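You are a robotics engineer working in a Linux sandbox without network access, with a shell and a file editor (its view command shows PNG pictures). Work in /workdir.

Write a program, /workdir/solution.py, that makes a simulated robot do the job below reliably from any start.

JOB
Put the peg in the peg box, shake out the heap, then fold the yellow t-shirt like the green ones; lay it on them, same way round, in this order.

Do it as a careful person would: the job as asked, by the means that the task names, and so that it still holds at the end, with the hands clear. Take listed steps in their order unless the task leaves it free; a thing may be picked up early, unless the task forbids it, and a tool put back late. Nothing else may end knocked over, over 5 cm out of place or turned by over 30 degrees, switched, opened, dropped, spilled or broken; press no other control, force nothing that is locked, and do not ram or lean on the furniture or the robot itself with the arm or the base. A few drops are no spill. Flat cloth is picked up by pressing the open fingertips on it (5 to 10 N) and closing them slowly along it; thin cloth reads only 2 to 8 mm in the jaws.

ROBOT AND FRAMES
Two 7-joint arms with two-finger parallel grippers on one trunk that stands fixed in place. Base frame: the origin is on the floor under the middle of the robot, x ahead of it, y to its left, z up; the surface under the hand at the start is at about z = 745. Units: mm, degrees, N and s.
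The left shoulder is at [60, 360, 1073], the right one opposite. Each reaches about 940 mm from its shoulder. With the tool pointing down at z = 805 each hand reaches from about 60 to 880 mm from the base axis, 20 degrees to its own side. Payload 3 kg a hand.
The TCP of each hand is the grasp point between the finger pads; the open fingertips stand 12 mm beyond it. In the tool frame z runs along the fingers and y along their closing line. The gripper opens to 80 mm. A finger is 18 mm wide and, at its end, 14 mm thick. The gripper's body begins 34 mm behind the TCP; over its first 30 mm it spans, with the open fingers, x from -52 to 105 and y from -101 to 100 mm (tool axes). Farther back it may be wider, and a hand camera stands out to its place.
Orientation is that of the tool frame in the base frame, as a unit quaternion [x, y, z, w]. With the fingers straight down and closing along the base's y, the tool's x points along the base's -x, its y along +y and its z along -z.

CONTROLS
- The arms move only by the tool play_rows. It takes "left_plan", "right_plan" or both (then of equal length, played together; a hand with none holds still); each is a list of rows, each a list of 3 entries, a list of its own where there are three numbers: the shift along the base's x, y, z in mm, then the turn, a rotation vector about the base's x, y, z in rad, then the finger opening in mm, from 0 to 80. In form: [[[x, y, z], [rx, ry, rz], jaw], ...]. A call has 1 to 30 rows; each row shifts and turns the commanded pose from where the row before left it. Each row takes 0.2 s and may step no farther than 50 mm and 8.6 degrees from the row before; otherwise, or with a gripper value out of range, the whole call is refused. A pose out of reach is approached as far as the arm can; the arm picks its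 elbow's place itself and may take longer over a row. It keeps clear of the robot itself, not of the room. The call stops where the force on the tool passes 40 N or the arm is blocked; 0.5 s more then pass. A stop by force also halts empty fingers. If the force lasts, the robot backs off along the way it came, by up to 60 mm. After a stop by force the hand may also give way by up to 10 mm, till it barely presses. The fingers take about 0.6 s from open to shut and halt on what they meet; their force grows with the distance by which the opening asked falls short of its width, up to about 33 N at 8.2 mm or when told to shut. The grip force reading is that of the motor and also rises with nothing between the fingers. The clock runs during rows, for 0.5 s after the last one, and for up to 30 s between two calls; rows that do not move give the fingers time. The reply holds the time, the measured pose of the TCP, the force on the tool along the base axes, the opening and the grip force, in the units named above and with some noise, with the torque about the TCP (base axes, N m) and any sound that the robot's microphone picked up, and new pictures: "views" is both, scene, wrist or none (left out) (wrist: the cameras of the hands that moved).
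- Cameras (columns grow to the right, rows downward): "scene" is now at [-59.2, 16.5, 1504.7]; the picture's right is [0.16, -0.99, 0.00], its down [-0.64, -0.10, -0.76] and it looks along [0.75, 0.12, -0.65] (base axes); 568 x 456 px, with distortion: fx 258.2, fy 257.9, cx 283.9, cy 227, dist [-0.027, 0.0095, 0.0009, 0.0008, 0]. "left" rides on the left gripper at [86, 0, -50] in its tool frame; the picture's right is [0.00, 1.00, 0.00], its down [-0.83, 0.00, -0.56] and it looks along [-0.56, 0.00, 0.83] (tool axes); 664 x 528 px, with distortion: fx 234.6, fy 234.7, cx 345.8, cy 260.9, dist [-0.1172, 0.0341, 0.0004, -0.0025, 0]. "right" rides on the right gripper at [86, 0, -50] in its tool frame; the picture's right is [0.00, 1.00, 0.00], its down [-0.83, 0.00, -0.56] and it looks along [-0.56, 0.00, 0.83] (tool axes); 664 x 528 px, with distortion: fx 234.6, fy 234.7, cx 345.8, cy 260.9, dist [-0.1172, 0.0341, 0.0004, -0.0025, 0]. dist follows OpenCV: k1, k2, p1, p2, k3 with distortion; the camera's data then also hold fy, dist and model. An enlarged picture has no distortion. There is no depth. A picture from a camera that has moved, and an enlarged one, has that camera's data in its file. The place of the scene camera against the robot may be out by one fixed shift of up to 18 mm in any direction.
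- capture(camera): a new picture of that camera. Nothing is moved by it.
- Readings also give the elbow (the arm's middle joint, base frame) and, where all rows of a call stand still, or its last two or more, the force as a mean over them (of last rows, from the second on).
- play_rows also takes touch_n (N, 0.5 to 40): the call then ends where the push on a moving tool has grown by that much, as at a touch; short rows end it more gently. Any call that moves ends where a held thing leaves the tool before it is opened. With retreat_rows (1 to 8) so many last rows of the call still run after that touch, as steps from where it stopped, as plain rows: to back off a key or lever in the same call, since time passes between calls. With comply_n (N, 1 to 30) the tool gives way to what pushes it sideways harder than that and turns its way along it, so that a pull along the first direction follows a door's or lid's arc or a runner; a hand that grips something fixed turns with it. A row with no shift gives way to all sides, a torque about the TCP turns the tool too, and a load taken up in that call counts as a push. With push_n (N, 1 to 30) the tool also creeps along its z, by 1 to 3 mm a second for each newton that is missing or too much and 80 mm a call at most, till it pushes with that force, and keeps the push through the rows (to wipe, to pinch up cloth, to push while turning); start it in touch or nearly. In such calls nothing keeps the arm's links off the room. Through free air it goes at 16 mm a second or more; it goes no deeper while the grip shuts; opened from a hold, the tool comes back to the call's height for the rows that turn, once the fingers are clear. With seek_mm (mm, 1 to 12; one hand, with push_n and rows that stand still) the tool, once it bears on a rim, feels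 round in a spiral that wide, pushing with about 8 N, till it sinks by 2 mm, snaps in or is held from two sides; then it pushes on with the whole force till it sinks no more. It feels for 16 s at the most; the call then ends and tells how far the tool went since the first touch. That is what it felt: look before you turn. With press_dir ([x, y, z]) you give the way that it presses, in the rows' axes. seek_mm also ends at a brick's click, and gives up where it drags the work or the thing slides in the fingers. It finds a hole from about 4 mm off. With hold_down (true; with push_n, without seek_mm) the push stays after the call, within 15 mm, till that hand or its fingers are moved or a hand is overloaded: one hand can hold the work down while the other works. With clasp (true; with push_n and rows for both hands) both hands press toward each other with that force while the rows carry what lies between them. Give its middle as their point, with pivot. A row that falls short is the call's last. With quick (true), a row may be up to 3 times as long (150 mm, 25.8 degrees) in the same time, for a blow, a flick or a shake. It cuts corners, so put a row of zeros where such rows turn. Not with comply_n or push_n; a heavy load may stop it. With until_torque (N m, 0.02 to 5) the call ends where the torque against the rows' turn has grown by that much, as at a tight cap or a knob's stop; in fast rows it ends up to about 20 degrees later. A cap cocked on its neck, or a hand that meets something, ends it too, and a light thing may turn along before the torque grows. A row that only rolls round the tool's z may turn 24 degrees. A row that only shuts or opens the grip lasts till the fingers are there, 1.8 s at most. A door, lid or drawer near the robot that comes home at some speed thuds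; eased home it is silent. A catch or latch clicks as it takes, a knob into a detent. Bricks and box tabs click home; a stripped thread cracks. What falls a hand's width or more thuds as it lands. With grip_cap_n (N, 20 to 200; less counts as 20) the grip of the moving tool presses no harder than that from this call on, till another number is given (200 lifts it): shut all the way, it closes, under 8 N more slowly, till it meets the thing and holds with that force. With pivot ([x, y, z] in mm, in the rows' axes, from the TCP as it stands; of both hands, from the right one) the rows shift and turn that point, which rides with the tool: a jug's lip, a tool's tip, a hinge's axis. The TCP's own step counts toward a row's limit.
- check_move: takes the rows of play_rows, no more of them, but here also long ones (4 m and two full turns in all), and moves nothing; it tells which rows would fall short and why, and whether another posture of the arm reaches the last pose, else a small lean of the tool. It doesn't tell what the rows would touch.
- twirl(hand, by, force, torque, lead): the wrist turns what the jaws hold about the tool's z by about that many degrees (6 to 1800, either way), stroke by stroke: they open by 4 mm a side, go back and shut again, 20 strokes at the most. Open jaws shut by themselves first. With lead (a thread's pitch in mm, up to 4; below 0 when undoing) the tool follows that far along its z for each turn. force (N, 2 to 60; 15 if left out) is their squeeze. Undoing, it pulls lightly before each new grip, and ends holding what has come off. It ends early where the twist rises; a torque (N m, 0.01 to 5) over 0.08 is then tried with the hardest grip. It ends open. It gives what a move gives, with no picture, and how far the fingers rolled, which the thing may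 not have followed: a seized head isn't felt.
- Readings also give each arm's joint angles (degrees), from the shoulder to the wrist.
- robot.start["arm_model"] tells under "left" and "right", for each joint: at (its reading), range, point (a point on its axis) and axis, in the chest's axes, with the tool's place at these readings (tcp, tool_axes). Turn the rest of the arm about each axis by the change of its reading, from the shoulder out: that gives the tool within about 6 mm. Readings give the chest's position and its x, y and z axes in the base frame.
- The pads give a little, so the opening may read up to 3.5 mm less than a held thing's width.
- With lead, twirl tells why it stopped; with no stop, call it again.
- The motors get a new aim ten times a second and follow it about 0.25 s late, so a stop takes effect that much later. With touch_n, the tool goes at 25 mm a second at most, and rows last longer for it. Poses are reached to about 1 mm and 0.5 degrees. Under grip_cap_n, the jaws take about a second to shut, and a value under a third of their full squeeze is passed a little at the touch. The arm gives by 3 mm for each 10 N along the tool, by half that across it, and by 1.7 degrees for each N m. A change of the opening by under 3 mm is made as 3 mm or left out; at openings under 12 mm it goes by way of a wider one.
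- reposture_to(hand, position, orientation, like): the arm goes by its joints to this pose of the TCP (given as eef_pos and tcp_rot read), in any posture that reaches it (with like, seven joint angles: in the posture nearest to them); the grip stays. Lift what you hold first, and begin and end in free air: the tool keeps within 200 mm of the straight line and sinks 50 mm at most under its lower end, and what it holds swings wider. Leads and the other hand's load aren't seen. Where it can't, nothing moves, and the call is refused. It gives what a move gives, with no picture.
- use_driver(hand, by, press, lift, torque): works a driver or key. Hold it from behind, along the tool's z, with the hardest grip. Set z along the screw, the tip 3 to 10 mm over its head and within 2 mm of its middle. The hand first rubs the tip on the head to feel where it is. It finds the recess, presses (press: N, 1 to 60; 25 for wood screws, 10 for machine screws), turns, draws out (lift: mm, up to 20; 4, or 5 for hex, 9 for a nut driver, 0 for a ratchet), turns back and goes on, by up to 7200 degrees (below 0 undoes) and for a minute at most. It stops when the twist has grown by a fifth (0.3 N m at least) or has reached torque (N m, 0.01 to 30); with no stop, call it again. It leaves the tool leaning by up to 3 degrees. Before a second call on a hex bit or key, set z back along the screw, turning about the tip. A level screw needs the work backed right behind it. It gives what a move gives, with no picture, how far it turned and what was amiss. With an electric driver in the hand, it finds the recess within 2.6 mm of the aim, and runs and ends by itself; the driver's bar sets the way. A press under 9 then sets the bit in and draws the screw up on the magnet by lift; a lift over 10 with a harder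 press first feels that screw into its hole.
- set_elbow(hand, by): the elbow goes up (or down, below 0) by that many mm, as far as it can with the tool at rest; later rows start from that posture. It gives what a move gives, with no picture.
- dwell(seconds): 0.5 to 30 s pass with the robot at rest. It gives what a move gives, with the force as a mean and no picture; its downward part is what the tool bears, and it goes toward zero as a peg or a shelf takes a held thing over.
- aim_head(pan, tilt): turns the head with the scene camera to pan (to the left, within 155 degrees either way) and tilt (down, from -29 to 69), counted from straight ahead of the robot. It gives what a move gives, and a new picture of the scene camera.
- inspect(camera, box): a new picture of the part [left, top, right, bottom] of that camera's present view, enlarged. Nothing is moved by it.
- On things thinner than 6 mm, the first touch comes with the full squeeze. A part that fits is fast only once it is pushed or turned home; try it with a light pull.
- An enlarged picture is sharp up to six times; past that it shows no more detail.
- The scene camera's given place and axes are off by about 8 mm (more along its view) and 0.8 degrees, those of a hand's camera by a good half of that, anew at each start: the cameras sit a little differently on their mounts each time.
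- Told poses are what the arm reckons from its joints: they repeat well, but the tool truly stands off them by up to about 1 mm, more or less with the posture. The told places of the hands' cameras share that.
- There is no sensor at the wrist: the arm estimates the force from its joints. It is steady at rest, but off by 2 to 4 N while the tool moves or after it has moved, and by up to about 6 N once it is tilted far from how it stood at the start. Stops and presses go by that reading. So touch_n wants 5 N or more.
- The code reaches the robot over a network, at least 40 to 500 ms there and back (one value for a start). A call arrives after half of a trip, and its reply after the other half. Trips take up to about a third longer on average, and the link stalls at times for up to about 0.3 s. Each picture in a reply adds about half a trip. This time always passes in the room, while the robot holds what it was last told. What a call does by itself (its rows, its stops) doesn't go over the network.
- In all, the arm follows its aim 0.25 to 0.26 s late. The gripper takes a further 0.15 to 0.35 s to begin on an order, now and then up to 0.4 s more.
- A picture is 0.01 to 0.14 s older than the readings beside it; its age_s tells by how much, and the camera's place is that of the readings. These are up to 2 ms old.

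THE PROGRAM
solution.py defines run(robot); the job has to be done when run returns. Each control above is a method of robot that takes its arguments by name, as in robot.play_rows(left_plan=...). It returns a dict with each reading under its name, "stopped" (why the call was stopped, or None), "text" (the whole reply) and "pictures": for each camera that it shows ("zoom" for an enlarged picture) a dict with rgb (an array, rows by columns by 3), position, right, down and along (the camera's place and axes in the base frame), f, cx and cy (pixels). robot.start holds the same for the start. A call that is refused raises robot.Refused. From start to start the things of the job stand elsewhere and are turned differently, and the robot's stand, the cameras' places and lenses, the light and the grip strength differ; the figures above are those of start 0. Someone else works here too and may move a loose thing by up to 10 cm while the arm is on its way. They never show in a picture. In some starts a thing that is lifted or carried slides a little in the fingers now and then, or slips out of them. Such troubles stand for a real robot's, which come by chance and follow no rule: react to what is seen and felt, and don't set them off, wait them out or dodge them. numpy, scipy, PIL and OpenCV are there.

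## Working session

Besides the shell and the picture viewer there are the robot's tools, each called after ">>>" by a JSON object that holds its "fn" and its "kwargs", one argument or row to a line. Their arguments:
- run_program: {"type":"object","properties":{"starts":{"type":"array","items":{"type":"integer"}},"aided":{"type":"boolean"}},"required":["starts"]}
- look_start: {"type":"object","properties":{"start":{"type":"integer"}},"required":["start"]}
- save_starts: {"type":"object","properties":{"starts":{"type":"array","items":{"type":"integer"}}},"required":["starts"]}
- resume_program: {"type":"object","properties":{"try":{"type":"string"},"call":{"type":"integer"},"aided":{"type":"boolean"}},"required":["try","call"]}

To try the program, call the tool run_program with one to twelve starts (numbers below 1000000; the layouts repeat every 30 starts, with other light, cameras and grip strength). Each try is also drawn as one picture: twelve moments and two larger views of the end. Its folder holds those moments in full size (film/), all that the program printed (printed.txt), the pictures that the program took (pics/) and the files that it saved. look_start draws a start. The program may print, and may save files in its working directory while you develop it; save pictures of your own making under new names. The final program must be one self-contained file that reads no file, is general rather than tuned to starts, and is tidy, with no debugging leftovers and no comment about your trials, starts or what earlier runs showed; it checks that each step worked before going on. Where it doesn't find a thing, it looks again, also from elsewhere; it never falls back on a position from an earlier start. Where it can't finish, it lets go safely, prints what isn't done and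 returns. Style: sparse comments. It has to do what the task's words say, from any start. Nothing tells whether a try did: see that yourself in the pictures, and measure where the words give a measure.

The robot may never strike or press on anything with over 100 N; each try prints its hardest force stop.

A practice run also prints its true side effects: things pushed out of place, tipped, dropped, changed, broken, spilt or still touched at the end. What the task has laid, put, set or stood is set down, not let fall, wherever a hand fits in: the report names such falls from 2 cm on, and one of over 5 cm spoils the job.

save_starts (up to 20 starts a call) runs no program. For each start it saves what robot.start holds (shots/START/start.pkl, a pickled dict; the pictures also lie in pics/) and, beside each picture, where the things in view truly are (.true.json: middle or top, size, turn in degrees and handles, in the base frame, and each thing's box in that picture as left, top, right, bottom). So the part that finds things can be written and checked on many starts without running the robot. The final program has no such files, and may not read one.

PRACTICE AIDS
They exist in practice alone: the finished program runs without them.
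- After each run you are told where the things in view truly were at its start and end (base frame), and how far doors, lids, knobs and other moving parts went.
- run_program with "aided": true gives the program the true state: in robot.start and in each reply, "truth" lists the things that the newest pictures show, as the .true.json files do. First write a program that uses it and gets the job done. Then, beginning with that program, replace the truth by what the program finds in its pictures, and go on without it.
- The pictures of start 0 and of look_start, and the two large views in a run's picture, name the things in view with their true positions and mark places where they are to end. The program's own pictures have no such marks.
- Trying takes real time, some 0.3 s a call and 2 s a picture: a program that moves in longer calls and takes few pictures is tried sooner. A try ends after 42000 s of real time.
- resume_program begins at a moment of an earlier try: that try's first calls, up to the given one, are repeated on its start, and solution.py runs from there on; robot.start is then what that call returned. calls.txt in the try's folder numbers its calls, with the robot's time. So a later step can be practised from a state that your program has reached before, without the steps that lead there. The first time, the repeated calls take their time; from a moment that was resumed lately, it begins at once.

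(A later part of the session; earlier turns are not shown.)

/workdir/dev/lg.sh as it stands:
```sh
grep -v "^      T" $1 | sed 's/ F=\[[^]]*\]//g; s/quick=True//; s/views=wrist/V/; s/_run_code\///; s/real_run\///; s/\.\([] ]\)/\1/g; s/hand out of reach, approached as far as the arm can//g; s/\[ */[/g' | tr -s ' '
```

```bash
cd /workdir && cat dev/p2_vision.py dev/p3_peg.py; cat dev/v1.py dev/pv.py dev/mk.sh dev/mock.sh
```

```text
LENGTH, HALF = 423.0, 158.0


def project(pic, pts):
    d = np.asarray(pts, float) - pic["position"]
    z = np.maximum(d @ pic["along"], 1e-3)
    x, y = np.clip(d @ pic["right"] / z, -5, 5), np.clip(d @ pic["down"] / z, -5, 5)
    k1, k2, p1, p2, k3 = pic.get("dist", np.zeros(5))
    r2 = x * x + y * y
    s = 1 + r2 * (k1 + r2 * (k2 + r2 * k3))
    u = x * s + 2 * p1 * x * y + p2 * (r2 + 2 * x * x)
    v = y * s + p1 * (r2 + 2 * y * y) + 2 * p2 * x * y
    return np.stack([pic["cx"] + pic["f"] * u, pic["cy"] + pic.get("fy", pic["f"]) * v], -1)


class Plan:
    """A picture redrawn to scale on the level plane at height z."""

    def __init__(self, pic, z=TABLE, cell=2.0, about=(640, 0), half=(480, 820), place=None):
        self.pic, self.z, self.cell, self.origin = pic, z, cell, np.add(about, half).astype(float)
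        grid = self.origin - cell * np.moveaxis(np.indices([int(2 * h / cell) for h in half]), 0, -1)
        world = place(grid) if place else np.dstack([grid, np.full(grid.shape[:2], z)])
        uv = project(pic, world).astype(np.float32)
        self.rgb = cv2.remap(pic["rgb"], uv[..., 0], uv[..., 1], cv2.INTER_LINEAR)
        self.seen = ((uv > 0) & (uv < np.subtract(pic["rgb"].shape[1::-1], 1))).all(-1)
        smooth = cv2.GaussianBlur(self.rgb.astype(np.float32), (0, 0), 0.8)
        r, g, b = np.moveaxis(np.log(smooth + 6), -1, 0)
        wood_rg, wood_gb, wood_b = wood_colour(pic["rgb"])
        # Colours are taken relative to the table's; a clipped red channel says nothing about hue.
        self.red, self.gold, self.light = r - g - wood_rg, g - b - wood_gb, b - wood_b
        self.red[(smooth[..., 0] > 245) & (self.red < 0) & (self.gold > -0.15)] = 0

    def points(self, mask):
        return self.origin - self.cell * np.argwhere(mask)

    def sample(self, image, pts):
        at = np.moveaxis((self.origin - pts) / self.cell, -1, 0)
        return ndi.map_coordinates(np.asarray(image, float), at, order=1, mode="nearest")

    def yellow(self):
        return self.gold - 1.5 * np.maximum(np.abs(self.red + 0.03) - 0.03, 0) > 0.2

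    def blue(self):
        return (self.gold < -0.46) & (self.red < -0.33)

    def green(self):
        return (self.red < -0.48) & (self.gold > -0.3)

    def white(self):
        return (np.abs(self.red + 0.2) < 0.09) & (np.abs(self.gold + 0.3) < 0.16) & (self.light > -0.6)

    def brown(self):
        return (self.red - 0.6 * self.gold > 0.13) & (self.red > 0)

    def wood(self):
        return (np.abs(self.red - 0.4 * self.gold) < 0.07) & (np.abs(self.gold - 0.03) < 0.17) & (self.light > -0.9)


def wood_colour(rgb):
    px = cv2.resize(rgb, None, fx=0.25, fy=0.25, interpolation=cv2.INTER_AREA).reshape(-1, 3).astype(float)
    r, g, b = np.log(px + 6).T
    wood = (np.abs(r - g - 0.22) < 0.16) & (np.abs(g - b - 0.4) < 0.18) & (g - b > r - g) & (px[:, 0] < 250) & (px[:, 1] > 60)
    if wood.sum() < 50:
        return 0.2, 0.37, 4.7
    return np.median((r - g)[wood]), np.median((g - b)[wood]), np.median(b[wood])


def blobs(mask, least=20):
    """The filled connected parts of a mask, largest first."""
    labels, _ = ndi.label(ndi.binary_opening(mask))
    sizes = np.bincount(labels.ravel())
    return [ndi.binary_fill_holes(labels == k) for k in np.argsort(-sizes)[:13] if k and sizes[k] >= least]


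class Rect:
    """The tightest rectangle round some points; axis runs along its length."""

    def __init__(self, pts, cell):
        centre, (a, b), angle = cv2.minAreaRect(pts.astype(np.float32))
        self.pts, self.centre = pts, np.array(centre)
        self.length, self.width = max(a, b) + cell, min(a, b) + cell
        self.axis = toward(angle if a >= b else angle + 90)
        self.fill = len(pts) * cell ** 2 / (self.length * self.width)

    def frame(self):
        return Frame(self.centre, heading(self.axis))

    def covers(self, pts, margin):
        u, v = self.frame().local(pts)
        return (np.abs(u) < self.width / 2 + margin) & (np.abs(v) < self.length / 2 + margin)


def find_peg(pic, z=TABLE + 20):
    plan = Plan(pic, z)
    for blob in blobs(ndi.binary_closing(ndi.binary_opening(plan.blue(), np.ones((2, 2))), np.ones((3, 3)), 3), 100):
        peg = Rect(plan.points(blob), plan.cell)
        if 45 < peg.length < 120 and peg.width < 55:
            peg.axis = np.linalg.eigh(np.cov(peg.pts.T))[1][:, 1]
            return peg
    return None


def find_box(pic):
    plan = Plan(pic, TABLE + 52)
    for blob in blobs(ndi.binary_closing(plan.white()), 600):
        box = Rect(plan.points(blob), plan.cell)
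        if not (85 < box.length < 175 and 60 < box.width < 150 and box.fill > 0.78):
            continue
        ring = ndi.binary_dilation(blob, iterations=8) & ~ndi.binary_dilation(blob, iterations=2)
        if ((plan.red > -0.12) & plan.seen)[ring].mean() > 0.8 and plan.brown()[blob].mean() < 0.04:
            return box
    return None


def find_pile(pic, z=TABLE + 30):
    """The green pile; its axis points from the print to the collar."""
    plan = Plan(pic, z)
    for blob in blobs(plan.green(), 3000)[:1]:
        hull = np.zeros(blob.shape, np.uint8)
        cv2.fillConvexPoly(hull, cv2.convexHull(np.argwhere(blob)[:, ::-1].astype(np.int32)), 1)
        pile = Rect(plan.points(hull > 0), plan.cell)
        pile.whole = plan.seen[ndi.binary_dilation(hull, iterations=4)].all() and pile.fill > 0.88
        marks = blobs(ndi.binary_erosion(hull, iterations=6) & plan.white() & ~blob | blob & plan.white(), 150)
        pile.mark = plan.points(marks[0]).mean(0) if marks else None
        if marks and (pile.centre - pile.mark) @ pile.axis < 0:
            pile.axis = -pile.axis
        return pile
    return None


def table_corner(pic):
    """The x of the table's near edge and the y of its right one."""
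    plan = Plan(pic, cell=4, about=(600, -200), half=(520, 700))
    tops = blobs(ndi.binary_opening(plan.wood() | plan.yellow(), iterations=3), 5000)
    return np.percentile(plan.points(tops[0]), 0.3, axis=0) if tops else None


class Cloth:
    """The yellow shirt's outline in one picture."""

    def __init__(self, pic, about, z=TABLE + 4):
        self.plan = plan = Plan(pic, z, about=about, half=(400, 480))
        yellow = plan.yellow()
        parts = blobs(yellow, 400)
        self.mask = parts[0] if parts else np.zeros_like(yellow)
        if parts:
            # The print belongs to the shirt, also where it runs over an edge.
            reach = int(40 / plan.cell)
            near = ndi.distance_transform_edt(~self.mask) < reach
            inner = ndi.distance_transform_edt(near) > reach
            self.mask = blobs(ndi.binary_closing(yellow | self.mask | inner & ~plan.wood() & (plan.gold < 0.02)))[0]
        self.pts = plan.points(self.mask)
        self.area = len(self.pts) * plan.cell ** 2
        inside, outside = ndi.distance_transform_edt(self.mask), ndi.distance_transform_edt(~self.mask)
        self.printed = (ndi.binary_erosion(self.mask, iterations=8) & plan.white()).sum() * plan.cell ** 2 > 600
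        self.field = ndi.gaussian_filter(np.where(self.mask, inside - 0.5, 0.5 - outside), 0.7) * plan.cell

    def depth(self, pts):
        """How far inside the outline the points lie; negative outside."""
        return self.plan.sample(self.field, np.atleast_2d(pts))

    def away(self, xy):
        return np.linalg.norm(self.pts - xy, axis=1)

    def outline(self):
        line = max(cv2.findContours(self.mask.astype(np.uint8), cv2.RETR_EXTERNAL, cv2.CHAIN_APPROX_NONE)[0], key=len)
        return self.plan.origin - self.plan.cell * line[:, 0, ::-1]

    def edge(self, start, direction):
        """How far from start the cloth ends along a direction."""
        steps = np.arange(0, 330.0)
        inside = steps[self.depth(start + np.outer(steps, direction)) > 0]
        return inside.max() if len(inside) else 0.0

    def tip(self, score):
        """The point that scores highest, and the direction into the cloth from there."""
        p = self.pts[np.argsort(score)[-5:]].mean(0)
        return p, unit(self.pts[np.linalg.norm(self.pts - p, axis=1) < 50].mean(0) - p)


class Frame:
    """Shirt coordinates on the table: u across, v from the hem toward the collar."""

    def __init__(self, origin, angle):
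        self.origin, self.angle = np.asarray(origin, float), angle
        self.v, self.u = toward(angle), toward(angle - 90)

    def at(self, u, v):
        return self.origin + np.multiply.outer(u, self.u) + np.multiply.outer(v, self.v)

    def local(self, pts):
        return (pts - self.origin) @ self.u, (pts - self.origin) @ self.v


def top_edge(u):
    """The shirt's upper edge, below the line through the tips of its collar."""
    return np.interp(np.abs(u), [0, 25, 42, 53, 70, 140, 250], [-12, -9, -3, 0, -9, -40, -97])


def find_end(cloth, u, v):
    """The frame in which an end of the shirt, given by points on its edge, fits the outline best, and the misfit in mm."""
    def misfit(x):
        frame = Frame(x[:2], x[2])
        body = np.minimum(cloth.depth(frame.at(np.linspace(-70, 70, 6), np.full(6, -53))) - 15, 0)
        return np.r_[cloth.depth(frame.at(u, v)), 0.3 * body]

    line = cloth.outline()
    seeds = []
    for k in range(0, len(line), 4):
        chord = line[(k + 28) % len(line)] - line[(k - 28) % len(line)]
        for angle in (heading(chord) + 90, heading(chord) - 90):
            seeds.append(np.r_[line[k] - v[len(v) // 2] * toward(angle), angle])
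    seeds.sort(key=lambda x: np.mean(misfit(x) ** 2))
    best = min((least_squares(misfit, x, x_scale=[1, 1, 0.5], max_nfev=20) for x in seeds[:10]), key=lambda fit: fit.cost)
    return Frame(best.x[:2], best.x[2]), math.sqrt(2 * best.cost / len(u))


def find_collar(cloth):
    u = np.r_[np.linspace(-150, -80, 6), np.linspace(-70, 70, 21), np.linspace(80, 150, 6)]
    return find_end(cloth, u, top_edge(u))


def find_hem(cloth):
    side = np.linspace(-150, -25, 6)
    return find_end(cloth, np.r_[[-HALF] * 6, np.linspace(-135, 135, 15), [HALF] * 6], np.r_[side, np.zeros(15), side])


def fit_shirt(cloth, guess, folded=()):
    """Fit the flat shirt to the outline, leaving out sides that are folded in. Gives its frame and the misfit."""
    u = np.linspace(-75 if -1 in folded else -130, 75 if 1 in folded else 130, 14)
    parts = [(u, top_edge(u)), (u, np.full(14, -LENGTH))]
    parts += [(np.full(10, s * HALF), np.linspace(15 - LENGTH, -200, 10)) for s in (1, -1) if s not in folded]
    u, v = np.concatenate(parts, axis=1)
    along = np.linspace(20 - LENGTH, -60, 10)

    def misfit(x):
        frame = Frame(x[:2], x[2])
        creases = [cloth.depth(frame.at(np.full(10, s * x[3]), along)) for s in folded if len(folded) == 2]
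        return np.concatenate([cloth.depth(frame.at(u, v)), *creases])

    fit = least_squares(misfit, np.r_[guess.origin, guess.angle, 0.6 * HALF], loss="soft_l1", f_scale=4,
                        x_scale=[1, 1, 0.3, 1], max_nfev=40)
    return Frame(fit.x[:2], fit.x[2]), math.sqrt(np.mean(fit.fun ** 2))


class Packet:
    """The folded shirt, collar away from the robot; its frame lies in its middle."""

    def __init__(self, cloth):
        rect = Rect(cloth.pts, cloth.plan.cell)
        guess = Frame(rect.centre, nearest(heading(rect.axis), 0, 90))
        across, along = np.linspace(-70, 70, 8), np.linspace(15, 160, 8)

        def misfit(x):
            u, v = np.r_[across, [-x[3]] * 8, [x[3]] * 8], np.r_[np.zeros(8), along, along]
            return cloth.depth(Frame(x[:2], x[2]).at(u, v))

        x = least_squares(misfit, np.r_[guess.at(0, -110), guess.angle, 92], loss="soft_l1", f_scale=3, max_nfev=40).x
        crease = Frame(x[:2], x[2])
        u, v = crease.local(cloth.pts)
        self.cloth, self.width, self.length = cloth, 2 * x[3], v.max()
        self.frame = Frame(crease.at(0, self.length / 2), crease.angle)
        self.stray = max(np.abs(u).max() - x[3], -v.min())


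def viewpoint(hand, xy, height, yaw):
    """The pose that puts the hand's camera that high over xy, with its clear field centred there."""
    pose = np.array([0, 0, 0, yaw, *(-17 * toward(yaw))], float)
    pose[:3] = np.array([xy[0], xy[1], TABLE + height]) - rotation(pose).apply([86, 0, -50])
    back = unit(SHOULDER[hand][:2] - pose[:2])
    while stretch_of(hand, pose) > 690:
        pose[:2] += back * height * 0.0175
        pose[4:] -= back
    return pose


def mount_error(pic, pose, opening):
    """How far a hand's camera sits from its told place (tool axes), going by the two black finger pads."""
    rot = rotation(pose)
    dark = -np.log(pic["rgb"].max(-1).astype(np.float32) + 10)
    box = np.array([[x, opening / 2 + y, z] for x in (-9, 9) for y in (0, 10) for z in (-5, 11)])
    pads, found = [], []
    for side in (1, -1):
        corners = pose[:3] + rot.apply(box * [1, side, 1])
        middle = project(pic, corners.mean(0))
        shape = np.zeros((81, 81), np.float32)
        cv2.fillConvexPoly(shape, cv2.convexHull(np.round(project(pic, corners) - middle + 40).astype(np.int32)), 1)
        edges = cv2.GaussianBlur(shape, (0, 0), 2) - cv2.GaussianBlur(shape, (0, 0), 7)
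        score = cv2.matchTemplate(cv2.getRectSubPix(dark, (181, 181), tuple(middle)), edges, cv2.TM_CCORR)
        pads.append(corners.mean(0))
        found.append(middle + cv2.minMaxLoc(score)[3] - 50)
    fit = least_squares(lambda t: (project(pic, pads - rot.apply(t)) - found).ravel(), np.zeros(3))
    return fit.x if fit.cost < 12 and np.linalg.norm(fit.x) < 20 else None


def survey(arms, near):
    """Look for peg and box from above, first at the given spot and then round it."""
    for shift in ((0, 0), (-90, 60), (40, -120), (0, 160), (-160, -160)):
        pic = arms.look("left", np.add(near, shift), 330, first=[{"left": arms.raised("left", TABLE + 120), "speed": 40}])
        peg, box = find_peg(pic), find_box(pic)
        if peg and box:
            return peg, box
    raise Stuck("the peg or its box can't be seen")


def in_box(peg, box):
    u, v = Frame(box.centre, heading(box.axis)).local(peg.centre)
    return abs(u) < box.width / 2 - 12 and abs(v) < box.length / 2 - 20


def pick_peg(arms, peg, box, wary):
    yaw = easy_yaw("left", peg.centre, heading(peg.axis))
    for _ in range(4):
        aim, yaw = peg.centre, nearest(heading(peg.axis), yaw, 180)
        arms.move({"left": pose_at("left", aim, TABLE + 105, yaw), "jaw": {"left": 38}}, {"wait": 1}, views="wrist")
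        peg = find_peg(arms.picture("left"))
        if peg is None:
            return False
        if dist(peg.centre, aim) < 10 and abs(nearest(heading(peg.axis) - yaw, 0, 180)) < 10:
            break
    aim, yaw = peg.centre, nearest(heading(peg.axis), yaw, 180)
    lean = 14 * unit(box.centre - aim) * wary
    if not arms.move({"left": pose_at("left", aim, TABLE + 72, yaw, lean)}, speed=40):
        return False
    arms.move({"left": pose_at("left", aim, TABLE + TIP + 2, yaw, lean)}, speed=10, touch_n=7)
    grip = arms.pose("left") + [0, 0, 4 * bool(arms.last["stopped"]), 0, 0, 0]
    arms.move({"left": grip}, {"wait": 1}, {"jaw": {"left": 0}}, grip_cap_n=20)
    arms.move({"left": pose_at("left", aim, TABLE + 100, yaw, lean)}, speed=30)
    return arms.opening("left") > 5


def place_peg(arms, box):
    """Set the peg down askew, where the fingers have the most room."""
    held = arms.pose("left")
    yaw = min((easy_yaw("left", box.centre, heading(box.axis) + s) for s in (42, -42)), key=lambda a: abs(a - held[3]))
    box = find_box(arms.look("left", box.centre, 240, yaw)) or find_box(arms.look("left", box.centre, 380))
    if box is None:
        raise Stuck("the peg box can't be seen")
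    yaw = min((nearest(heading(box.axis) + s, yaw, 180) for s in (42, -42)), key=lambda a: abs(a - yaw))
    if arms.opening("left") > 5 and arms.move({"left": pose_at("left", box.centre, TABLE + 90, yaw)}, speed=40):
        arms.move({"left": pose_at("left", box.centre, TABLE + 18, yaw)}, speed=10, touch_n=6)
        if arms.pose("left")[2] < TABLE + 62:
            arms.move({"left": arms.pose("left") + [0, 0, 2, 0, 0, 0]}, {"jaw": {"left": arms.opening("left") + 10}})
            arms.move({"left": arms.raised("left", TABLE + 120)}, speed=40, grip_cap_n=200)
        else:
            return False
    return True


def stow_peg(arms, near):
    for attempt in range(6):
        peg, box = survey(arms, near)
        if in_box(peg, box):
            return box
        near = (peg.centre + box.centre) / 2
        if pick_peg(arms, peg, box, wary=attempt % 2):
            if not any(place_peg(arms, box) for _ in range(3)):
                break
    raise Stuck("the peg won't go into its box")


import sys,glob; sys.path.insert(0,'/workdir/dev')
from pv import *
# usage: out run k-th(right pic, view_cloth) starts...
def rights(d):
    out=[]
    for f in sorted(glob.glob(d+'/pics/*_right.png')):
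        p=json.load(open(f.replace('.png','.json')))
        if abs(p['position'][2]-1215)<12 and not f.endswith('000_right.png'): out.append(f)
    return out
if __name__=='__main__':
    run=sys.argv[2]; ks=[int(k) for k in sys.argv[3].split(',')]; cols=int(sys.argv[4]); ims=[]
    for d in ([f'runs/{run}_start{s}' for s in sys.argv[5:]] or sorted(glob.glob(f'runs/{run}_*'))):
        R=rights(d)
        for k in ks:
            if -len(R)<=k<len(R):
                y=load(R[k])['position'][1]
                ims.append(top(R[k],(240,840),(y-330,y+330)))
    sheet(ims,sys.argv[1],cols,1600//cols)
import sys,json,glob; sys.path.insert(0,'/workdir/dev')
import numpy as np, cv2
from PIL import Image
from sheet import sheet
from base import project
def load(f):
    p=json.load(open(f.replace('.png','.json'))); p={k:(np.array(v,float) if isinstance(v,list) else v) for k,v in p.items()}
    p['rgb']=np.array(Image.open(f).convert('RGB')); return p
def top(f,xs=(220,880),ys=(-420,300),z=749,cell=1.0,grid=100):
    p=load(f) if isinstance(f,str) else f
    x,y=np.meshgrid(np.arange(xs[1],xs[0],-cell),np.arange(ys[1],ys[0],-cell),indexing='ij')
    uv=project(p,np.stack([x,y,x*0+z],-1)).astype(np.float32)
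    im=cv2.remap(p['rgb'],uv[...,0],uv[...,1],cv2.INTER_CUBIC)
    for gx in range(0,1200,grid):
        for gy in range(-900,900,grid):
            cv2.drawMarker(im,(int((ys[1]-gy)/cell),int((xs[1]-gx)/cell)),(0,0,255),cv2.MARKER_CROSS,5)
        cv2.putText(im,str(gx),(0,int((xs[1]-gx)/cell)),0,.4,(0,0,255))
    for gy in range(-900,900,grid): cv2.putText(im,str(gy),(int((ys[1]-gy)/cell)-10,im.shape[0]-3),0,.4,(0,0,255))
    return (f.replace('runs/','').replace('/pics','') if isinstance(f,str) else '',im)
cd /workdir; cat dev/p1_arms.py dev/p2_vision.py > dev/base.py
cat dev/p1_arms.py dev/p2_vision.py dev/p3_peg.py dev/p4_cloth.py dev/p5_fold.py "$@" > solution.py; python3 -c "import solution"
cd /workdir; sh dev/mk.sh dev/dbg.py dev/e6.py dev/fake.py; cd out; for k in "$@"; do rm -f log.txt; python3 ../dev/mock.py $k 2>&1 | tail -7; grep -A1 REACH log.txt | cut -c1-110 | grep -v "^--" | head -6; cp log.txt log$k.txt; done; cd ..; sh dev/mk.sh dev/dbg.py dev/e6.py; date
```

```bash
cd /workdir && for d in runs/014_*; do echo "== $d"; grep NOTE $d/log.txt | cut -c1-220; done
```

```text
== runs/014_start120
NOTE area 272.0 306.0 [590.0, -49.0] [315, -55] [439.9, 468.6] 182.5 223.8
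NOTE state None 36176.0 False 9.2 32.5 0
NOTE state tip 95508.0 False 2.3 18.4 0
NOTE state shoulders 145740.0 False 1.4 1.1 0
NOTE flat [320.3, -54.6] -180.9 5.0 [232.5, 225.3]
NOTE folded [1] 0 [324.3, -61.8] 182.0 5.5 [130.0, 130.0, 131.0, 126.0, 116.0]
NOTE again
== runs/014_start121
NOTE area 284.0 260.0 [590.0, -100.0] [315, -55] [448.8, 398.4] 180.0 220.4
NOTE state None 37608.0 False 9.1 23.7 0
NOTE state tip 89792.0 False 1.9 16.7 0
NOTE state shoulders 146404.0 False 1.4 0.8 0
NOTE flat [315.6, -58.3] -180.0 4.0 [244.4, 242.0]
NOTE folded [1] 0 [320.2, -60.6] 182.7 4.4 [118.0, 115.0, 111.0, 109.0, 106.0]
NOTE again
== runs/014_start122
NOTE area 232.0 210.0 [590.0, -147.0] [315.0, -68.0] [368.1, 370.7] 180.5 216.9
NOTE state None 35128.0 False 11.5 27.8 0
NOTE state tip 88008.0 False 1.7 16.2 0
NOTE state shoulders 143560.0 False 1.7 1.3 0
NOTE flat [313.8, -68.1] -179.6 3.5 [228.3, 243.6]
NOTE folded [1] 0 [317.1, -66.4] 181.7 4.6 [117.0, 111.0, 108.0, 108.0, 105.0]
NOTE again
== runs/014_start125
NOTE area 280.0 58.0 [590.0, -301.0] [315.0, -220.0] [438.5, 209.3] 181.9 217.7
NOTE state None 35160.0 False 9.0 25.2 0
NOTE state tip 113248.0 True 8.1 2.3 0
NOTE state tip 113792.0 True 6.9 3.1 1
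NOTE state hem 131724.0 False 3.0 1.3 0
NOTE state shoulders 145228.0 False 1.5 2.5 0
== runs/014_start128
NOTE area 228.0 256.0 [590.0, -100.0] [315, -55] [391.0, 382.9] 181.7 222.9
NOTE state None 34412.0 False 8.9 27.6 0
NOTE state tip 91108.0 False 1.8 16.1 0
NOTE state shoulders 143252.0 False 2.1 1.0 0
NOTE flat [319.8, -52.4] -181.3 2.4 [230.9, 245.3]
NOTE folded [1] 0 [323.0, -55.8] 181.5 3.5 [102.0, 98.0, 96.0, 94.0, 93.0]
NOTE folded [1, -1] 0 [325.5, -35.4] 178.2 4.3 [80.0, 78.0, 80.0, 79.0, 79.0, 79.0, 77.0, 75.0, 80.0, 89.0]
NOTE again
== runs/014_start129
NOTE area 224.0 6.0 [590.0, -351.0] [315.0, -272.0] [403.0, 141.0] 180.0 224.0
NOTE state None 32972.0 False 9.3 26.7 0
NOTE state None 36036.0 False 4.3 19.1 3
NOTE state None 36856.0 False 7.1 17.7 3
NOTE state None 33188.0 False 5.3 21.0 3
NOTE state None 32396.0 False 5.7 17.7 3
== runs/014_start134
NOTE area 228.0 308.0 [590.0, -52.0] [315, -55] [390.0, 457.0] 180.0 218.0
NOTE state None 36548.0 False 7.8 26.6 0
NOTE state tip 95164.0 False 1.0 19.5 0
NOTE state shoulders 146760.0 False 1.6 1.3 0
NOTE flat [314.1, -58.9] -180.4 4.2 [246.3, 240.6]
NOTE folded [1] 0 [318.0, -62.8] 182.4 5.0 [130.0, 124.0, 118.0, 108.0, 96.0]
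NOTE again
== runs/014_start136
NOTE area 228.0 210.0 [590.0, -149.0] [315.0, -68.0] [405.7, 368.3] 181.0 221.4
NOTE state None 38612.0 False 6.2 26.4 0
NOTE state tip 94664.0 False 1.4 19.2 0
NOTE state shoulders 144844.0 False 1.3 0.8 0
NOTE flat [318.7, -69.5] -181.5 3.1 [231.6, 245.2]
NOTE folded [1] 0 [322.4, -72.7] 181.4 3.6 [93.0, 89.0, 85.0, 83.0, 84.0]
NOTE folded [1, -1] 0 [325.6, -59.4] 178.1 3.8 [78.0, 77.0, 75.0, 76.0, 78.0, 79.0, 76.0, 74.0, 75.0, 87.0]
NOTE again
== runs/014_start140
NOTE area 232.0 6.0 [590.0, -351.0] [315.0, -272.0] [405.0, 185.6] 181.7 221.1
NOTE state None 34692.0 False 8.4 26.9 0
NOTE state None 37392.0 False 3.7 18.2 3
NOTE state None 38352.0 False 5.1 15.2 3
NOTE state tip 49932.0 False 10.4 6.9 0
== runs/014_start145
NOTE area 280.0 58.0 [590.0, -299.0] [315.0, -220.0] [454.0, 183.0] 180.0 222.0
NOTE state None 34592.0 False 8.1 23.8 0
NOTE state tip 89668.0 False 1.8 16.6 0
NOTE state shoulders 144876.0 False 2.1 1.1 0
NOTE flat [316.6, -223.0] -179.8 3.7 [245.9, 241.3]
NOTE folded [1] 79.3 [316.6, -137.1] 181.3 3.9 [131.0, 125.0, 120.0, 110.0, 108.0]
NOTE again
== runs/014_start146
NOTE area 328.0 210.0 [590.0, -149.0] [350.0, -68.0] [495.3, 334.0] 181.1 223.3
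NOTE state None 34548.0 False 8.4 27.1 0
NOTE state tip 90324.0 False 1.5 17.0 0
NOTE state shoulders 144124.0 False 1.7 1.0 0
NOTE flat [350.3, -71.4] -180.0 2.4 [242.6, 243.5]
NOTE folded [1] 0 [354.1, -69.6] 182.0 3.8 [121.0, 116.0, 114.0, 107.0, 95.0]
NOTE again
== runs/014_start147
NOTE area 332.0 110.0 [590.0, -249.0] [354.0, -168.0] [507.9, 279.6] 181.2 219.2
NOTE state None 38116.0 False 8.7 26.2 0
NOTE state tip 97440.0 False 1.2 19.3 0
NOTE state shoulders 144916.0 False 1.3 0.9 0
NOTE flat [357.0, -169.3] -180.4 2.1 [243.5, 241.6]
NOTE folded [1] 48.4 [354.5, -111.9] 179.4 2.8 [125.0, 131.0, 132.0, 129.0, 119.0]
NOTE again
```

```bash
cd /workdir && for s in 120 134 128; do echo "== $s"; grep -A30 "NOTE flat" runs/014_start$s/log.txt | sed 's/ F=\[[^]]*\]/&/g; s/quick=True//; s/views=wrist/V/; s/_run_code\///; s/\.\([] ]\)/\1/g; s/\[ */[/g' | tr -s ' ' | cut -c1-330; done
```

```text
== 120
NOTE flat [320.3, -54.6] -180.9 5.0 [232.5, 225.3]
 PP l [439 164] -1 [0 0] -> (757.7, 0, [0, 0])
 PP r [711 91] -1 [0 0] -> (758.3, 0, [4, 0])
#41 +2784 t=124.4 [do_job/fold/fold_side/pinch] rows=8 | l [439 164] 773.8 o=39.8 F=[0 -2 -1] q=[18, 20, 6, 149, -12, 11, 35] | r [710 91] 773.9 o=40.0 F=[-2 -0 1] q=[44, 69, -16, 53, 16, 55, 30]
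 T [[753, 93, 757], [749, -224, 754], [433, -254, 746], [441, 165, 754], [326, -53, 747]] {'top_z': 772.0, 'lies_open': 0.97}
#42 +3302 t=138.3 [do_job/fold/fold_side/pinch] rows=8 | l [440 163] 760.0 o=2.9 F=[-1 -1 6] q=[19, 22, 5, 148, -13, 9, 36] | r [710 92] 760.5 o=2.8 F=[-3 -0 4] q=[44, 71, -16, 52, 16, 54, 30]
 T [[747, 101, 759], [759, -208, 753], [436, -254, 746], [444, 164, 752], [330, -49, 747]] {'top_z': 769.0, 'lies_open': 0.96}
#43 +3362 t=140.0 [do_job/fold/fold_side] rows=10 | l [436 45] 855.8 o=2.9 F=[-1 -2 -0] q=[15, 13, 23, 142, 3, 22, 33] | r [709 38] 800.9 o=2.8 F=[-2 0 -0] q=[41, 60, -15, 66, 16, 55, 24] TEXT ['left hand out of reach, approached as far as the arm can: row 5 (row 5: the arm would meet the other arm; short by 5.0 mm and 0.0 degre
 T [[748, 39, 792], [759, -208, 753], [436, -254, 746], [440, 44, 847], [330, -49, 747]] {'top_z': 863.0, 'lies_open': 0.81}
#44 +3387 t=140.9 [do_job/fold/fold_side/put_down] rows=2 | l [436 44] 854.9 o=2.9 F=[-1 -2 -0] q=[15, 13, 23, 142, 3, 21, 33] TEXT ['left hand out of reach, approached as far as the arm can: row 1 (row 1: the arm would meet the other arm; short by 18.0 mm and 4.0 degrees)']
 T [[748, 39, 792], [759, -208, 753], [436, -254, 746], [440, 44, 846], [330, -49, 747]] {'top_z': 862.0, 'lies_open': 0.81}
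#45 +3430 t=142.4 [fold/fold_side/put_down/let_go] rows=4 | l [436 39] 857.0 o=35.9 F=[-1 -1 0] q=[16, 13, 22, 141, 2, 22, 34] | r [709 20] 809.1 o=35.8 F=[-2 1 0] q=[42, 57, -17, 70, 18, 54, 22] TEXT ['left hand out of reach, approached as far as the arm can: row 2 (row 2: the arm would meet the other arm; short by 14.0 mm and 
 T [[749, 31, 755], [759, -208, 753], [436, -254, 746], [451, -22, 754], [330, -49, 747]] {'top_z': 770.0, 'lies_open': 0.83}
#46 +3459 t=144.8 [do_job/fold/view_cloth/look] V rows=8 | l [520 390] 1035.4 o=79.6 F=[-1 -1 0] q=[-6, -12, 2, 138, 0, 54, -49] | r [599 -50] 1142.1 o=79.9 F=[-3 0 0] q=[42, 24, -20, 74, 14, 98, 22]
 T [[749, 31, 755], [759, -208, 753], [436, -254, 746], [451, -22, 754], [330, -49, 747]] {'top_z': 769.0, 'lies_open': 0.83}
NOTE folded [1] 0 [324.3, -61.8] 182.0 5.5 [130.0, 130.0, 131.0, 126.0, 116.0]
NOTE again
#47 +3462 t=None [_run_module_as_main/_run_code] inspect camera=scene box=[100, 120, 460, 420]
 T [[749, 31, 755], [759, -208, 753], [436, -254, 746], [451, -22, 754], [330, -49, 747]] {'top_z': 769.0, 'lies_open': 0.83}
== 134
NOTE flat [314.1, -58.9] -180.4 4.2 [246.3, 240.6]
 PP l [426 175] 0 [0 0] -> (757.7, 0, [0, 0])
 PP r [703 83] 0 [0 0] -> (757.7, 0, [0, 0])
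#35 +2629 t=110.3 [do_job/fold/fold_side/pinch] rows=8 | l [427 174] 773.2 o=40.1 F=[-1 2 0] q=[21, 18, 3, 151, -6, 9, 31] | r [702 83] 772.5 o=40.1 F=[2 2 1] q=[40, 68, -11, 54, 12, 57, 29]
 T [[739, 98, 758], [743, -219, 751], [408, -290, 761], [415, 182, 753], [319, -52, 747]] {'top_z': 765.0, 'lies_open': 0.98}
#36 +3131 t=123.5 [do_job/fold/fold_side/pinch] rows=8 | l [426 174] 759.5 o=3.4 F=[1 -0 7] q=[23, 21, 2, 151, -7, 6, 31] | r [704 84] 760.1 o=3.2 F=[0 1 5] q=[40, 71, -11, 51, 12, 58, 31]
 T [[732, 101, 756], [753, -201, 751], [419, -285, 761], [417, 175, 754], [323, -46, 747]] {'top_z': 769.0, 'lies_open': 0.95}
#37 +3206 t=125.7 [do_job/fold/fold_side] rows=11 | l [425 32] 867.0 o=3.2 F=[-1 1 -1] q=[22, 10, 18, 142, 6, 22, 33] | r [701 25] 797.0 o=3.2 F=[1 1 1] q=[40, 57, -14, 71, 15, 52, 24] TEXT ['left hand out of reach, approached as far as the arm can: row 7 (row 7: the arm would meet the other arm; short by 32.0 mm and 1.0 degrees
 T [[731, 40, 793], [753, -201, 751], [419, -285, 761], [415, 32, 862], [323, -47, 747]] {'top_z': 875.0, 'lies_open': 0.79}
#38 +3234 t=126.6 [do_job/fold/fold_side/put_down] rows=2 | l [426 32] 848.6 o=3.2 F=[0 1 0] q=[24, 13, 15, 141, 0, 22, 39] TEXT ['left hand out of reach, approached as far as the arm can: row 1 (row 1: the arm would meet the other arm; short by 6.0 mm and 1.0 degrees)']
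 T [[731, 41, 794], [753, -201, 751], [419, -285, 761], [416, 32, 843], [323, -47, 747]] {'top_z': 856.0, 'lies_open': 0.79}
#39 +3275 t=128.0 [fold/fold_side/put_down/let_go] rows=4 | l [425 26] 851.6 o=36.3 F=[-0 -0 0] q=[25, 13, 15, 140, 0, 23, 39] | r [701 8] 806.2 o=36.3 F=[0 2 -1] q=[40, 54, -14, 75, 15, 51, 22] TEXT ['left hand out of reach, approached as far as the arm can: row 2 (row 2: the arm would meet the other arm; short by 12.0 mm and 0
 T [[732, -3, 763], [753, -201, 751], [419, -285, 761], [439, 13, 790], [323, -47, 747]] {'top_z': 792.0, 'lies_open': 0.8}
#40 +3297 t=130.2 [do_job/fold/view_cloth/look] V rows=8 | l [520 390] 1034.9 o=80.0 F=[0 -1 0] q=[1, -12, -5, 138, -1, 54, -48] | r [594 -52] 1141.6 o=80.0 F=[2 2 2] q=[38, 21, -14, 77, 12, 97, 24]
 T [[732, -3, 763], [753, -201, 751], [419, -285, 761], [439, 13, 790], [323, -47, 747]] {'top_z': 792.0, 'lies_open': 0.8}
NOTE folded [1] 0 [318.0, -62.8] 182.4 5.0 [130.0, 124.0, 118.0, 108.0, 96.0]
NOTE again
#41 +3299 t=None [_run_module_as_main/_run_code] inspect camera=scene box=[100, 120, 460, 420]
 T [[732, -3, 763], [753, -201, 751], [419, -285, 761], [439, 13, 790], [323, -47, 747]] {'top_z': 792.0, 'lies_open': 0.8}
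== 128
NOTE flat [319.8, -52.4] -181.3 2.4 [230.9, 245.3]
 PP l [433 164] -1 [0 0] -> (757.7, 0, [0, 0])
 PP r [711 89] -1 [0 0] -> (758.0, 0, [2, 0])
#41 +2712 t=138.4 [do_job/fold/fold_side/pinch] rows=8 | l [433 164] 774.0 o=39.6 F=[2 1 -0] q=[16, 19, 7, 149, -13, 10, 36] | r [711 90] 776.0 o=39.9 F=[-2 1 2] q=[37, 69, -5, 50, 4, 57, 34]
 T [[745, 91, 757], [744, -221, 755], [407, -294, 755], [427, 159, 746], [323, -56, 747]] {'top_z': 764.0, 'lies_open': 0.97}
#42 +3088 t=147.2 [do_job/fold/fold_side/pinch] rows=9 | l [434 164] 761.1 o=3.3 F=[2 -2 9] q=[18, 22, 6, 149, -14, 8, 37] | r [711 89] 759.2 o=2.4 F=[0 -1 5] q=[37, 72, -4, 49, 4, 57, 34]
 T [[735, 107, 755], [754, -203, 755], [418, -290, 755], [422, 165, 746], [325, -51, 747]] {'top_z': 766.0, 'lies_open': 0.97}
#43 +3187 t=150.0 [do_job/fold/fold_side] rows=10 | l [429 -31] 830.0 o=3.0 F=[2 -0 -0] q=[27, 21, 17, 134, 5, 17, 37] | r [708 6] 789.6 o=2.4 F=[-1 0 1] q=[32, 56, -4, 74, 4, 49, 28] TEXT ['left hand out of reach, approached as far as the arm can: row 8 (row 8: the arm would meet the other arm; short by 7.0 mm and 0.0 degrees)'
 T [[737, 20, 784], [754, -203, 755], [418, -290, 755], [418, -33, 810], [325, -51, 747]] {'top_z': 835.0, 'lies_open': 0.78}
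#44 +3217 t=151.3 [do_job/fold/fold_side/put_down] rows=3 | l [428 -31] 830.1 o=3.0 F=[2 -2 -0] q=[27, 21, 17, 134, 5, 17, 37] TEXT ['left hand out of reach, approached as far as the arm can: row 1 (row 1: the arm would meet the other arm; short by 4.0 mm and 4.0 degrees)']
 T [[737, 20, 784], [754, -203, 755], [418, -290, 755], [418, -32, 811], [325, -51, 747]] {'top_z': 835.0, 'lies_open': 0.78}
#45 +3269 t=153.3 [fold/fold_side/put_down/let_go] rows=4 | l [428 -38] 833.2 o=36.0 F=[2 1 -2] q=[28, 21, 17, 133, 5, 18, 38] | r [708 -11] 798.7 o=36.6 F=[0 -0 1] q=[31, 53, -4, 77, 5, 49, 26] TEXT ['left hand out of reach, approached as far as the arm can: row 2 (row 2: the arm would meet the other arm; short by 12.0 mm and 0
 T [[743, -15, 763], [754, -203, 755], [418, -290, 755], [425, -69, 757], [325, -51, 747]] {'top_z': 775.0, 'lies_open': 0.78}
#46 +3283 t=155.2 [do_job/fold/put_down/let_go] rows=4 | r [708 -12] 876.1 o=36.6 F=[-0 0 1] q=[31, 46, -4, 78, 4, 55, 27]
 T [[743, -15, 763], [754, -203, 755], [418, -290, 755], [425, -68, 758], [325, -51, 747]] {'top_z': 775.0, 'lies_open': 0.78}
#47 +3297 t=157.9 [do_job/fold/view_cloth/look] V rows=8 | l [520 390] 1035.4 o=80.1 F=[2 1 -2] q=[-1, -12, -1, 138, 0, 54, -48] | r [599 -49] 1141.2 o=80.1 F=[1 1 1] q=[28, 22, -2, 74, 8, 97, 26]
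 T [[743, -15, 763], [754, -203, 755], [418, -290, 755], [425, -68, 758], [325, -51, 747]] {'top_z': 775.0, 'lies_open': 0.78}
NOTE folded [1] 0 [323.0, -55.8] 181.5 3.5 [102.0, 98.0, 96.0, 94.0, 93.0]
#48 +3310 t=161.4 [do_job/fold/fold_side] rows=6 | l [426 7] 875.1 o=80.1 F=[1 -1 -1] q=[21, 13, 21, 135, -9, 32, -8] | r [715 -197] 846.3 o=80.1 F=[-1 1 1] q=[20, 38, -7, 97, 7, 44, 8]
 T [[743, -15, 763], [754, -203, 755], [418, -290, 755], [425, -68, 758], [325, -51, 747]] {'top_z': 775.0, 'lies_open': 0.78}
 PP l [431 -279] -58 [6 -10] -> (759.3, 0, [6, -10])
 PP r [715 -197] 2 [0 0] -> (757.7, 0, [0, 0])
#49 +3325 t=165.0 [do_job/fold/fold_side/pinch] rows=7 | l [430 -277] 775.4 o=39.9 F=[2 -1 -1] q=[47, 53, 14, 87, -22, 29, 14] | r [715 -197] 773.1 o=39.9 F=[0 -1 0] q=[20, 46, -6, 95, 7, 38, 7]
 T [[743, -15, 763], [754, -203, 755], [418, -290, 755], [425, -68, 758], [325, -51, 747]] {'top_z': 775.0, 'lies_open': 0.78}
#50 +3574 t=174.9 [do_job/fold/fold_side/pinch] rows=8 | l [430 -277] 761.3 o=3.9 F=[3 1 2] q=[47, 54, 13, 87, -22, 28, 15] | r [715 -197] 759.2 o=3.6 F=[-1 0 6] q=[19, 48, -6, 94, 7, 37, 7]
 T [[747, -29, 763], [745, -213, 754], [432, -282, 748], [428, -75, 758], [328, -54, 747]] {'top_z': 775.0, 'lies_open': 0.75}
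#51 +3697 t=179.7 [do_job/fold/fold_side] rows=11 | l [423 -14] 772.2 o=3.9 F=[4 -2 1] q=[80, 33, -29, 129, 68, 24, -66] | r [712 -100] 769.7 o=3.6 F=[-1 1 1] q=[26, 50, -5, 87, 6, 41, 16]
 T [[747, -29, 763], [741, -116, 767], [423, -20, 760], [429, -66, 758], [328, -54, 747]] {'top_z': 775.0, 'lies_open': 0.46}
#52 +3764 t=182.8 [fold/fold_side/put_down/let_go] rows=4 | l [422 14] 849.9 o=36.0 F=[2 1 -2] q=[88, 19, -41, 138, 52, 26, -56] | r [712 -73] 847.3 o=35.7 F=[1 1 0] q=[28, 44, -6, 86, 5, 49, 18]
 T [[745, -31, 763], [746, -73, 763], [410, -11, 775], [429, -67, 757], [328, -53, 747]] {'top_z': 780.0, 'lies_open': 0.46}
#53 +3777 t=185.8 [do_job/fold/view_cloth/look] V rows=8 | l [520 391] 1035.0 o=80.1 F=[1 0 -2] q=[58, -24, -58, 137, -24, 58, -30] | r [602 -57] 1141.4 o=80.1 F=[1 0 0] q=[29, 22, -3, 74, 8, 98, 25]
```

```bash
cd /workdir && python3 dev/v1.py out/a.png 014 -1 4 120 121 122 134 145 146 147 128 136 125 129 140
```

```text
(no output)
```

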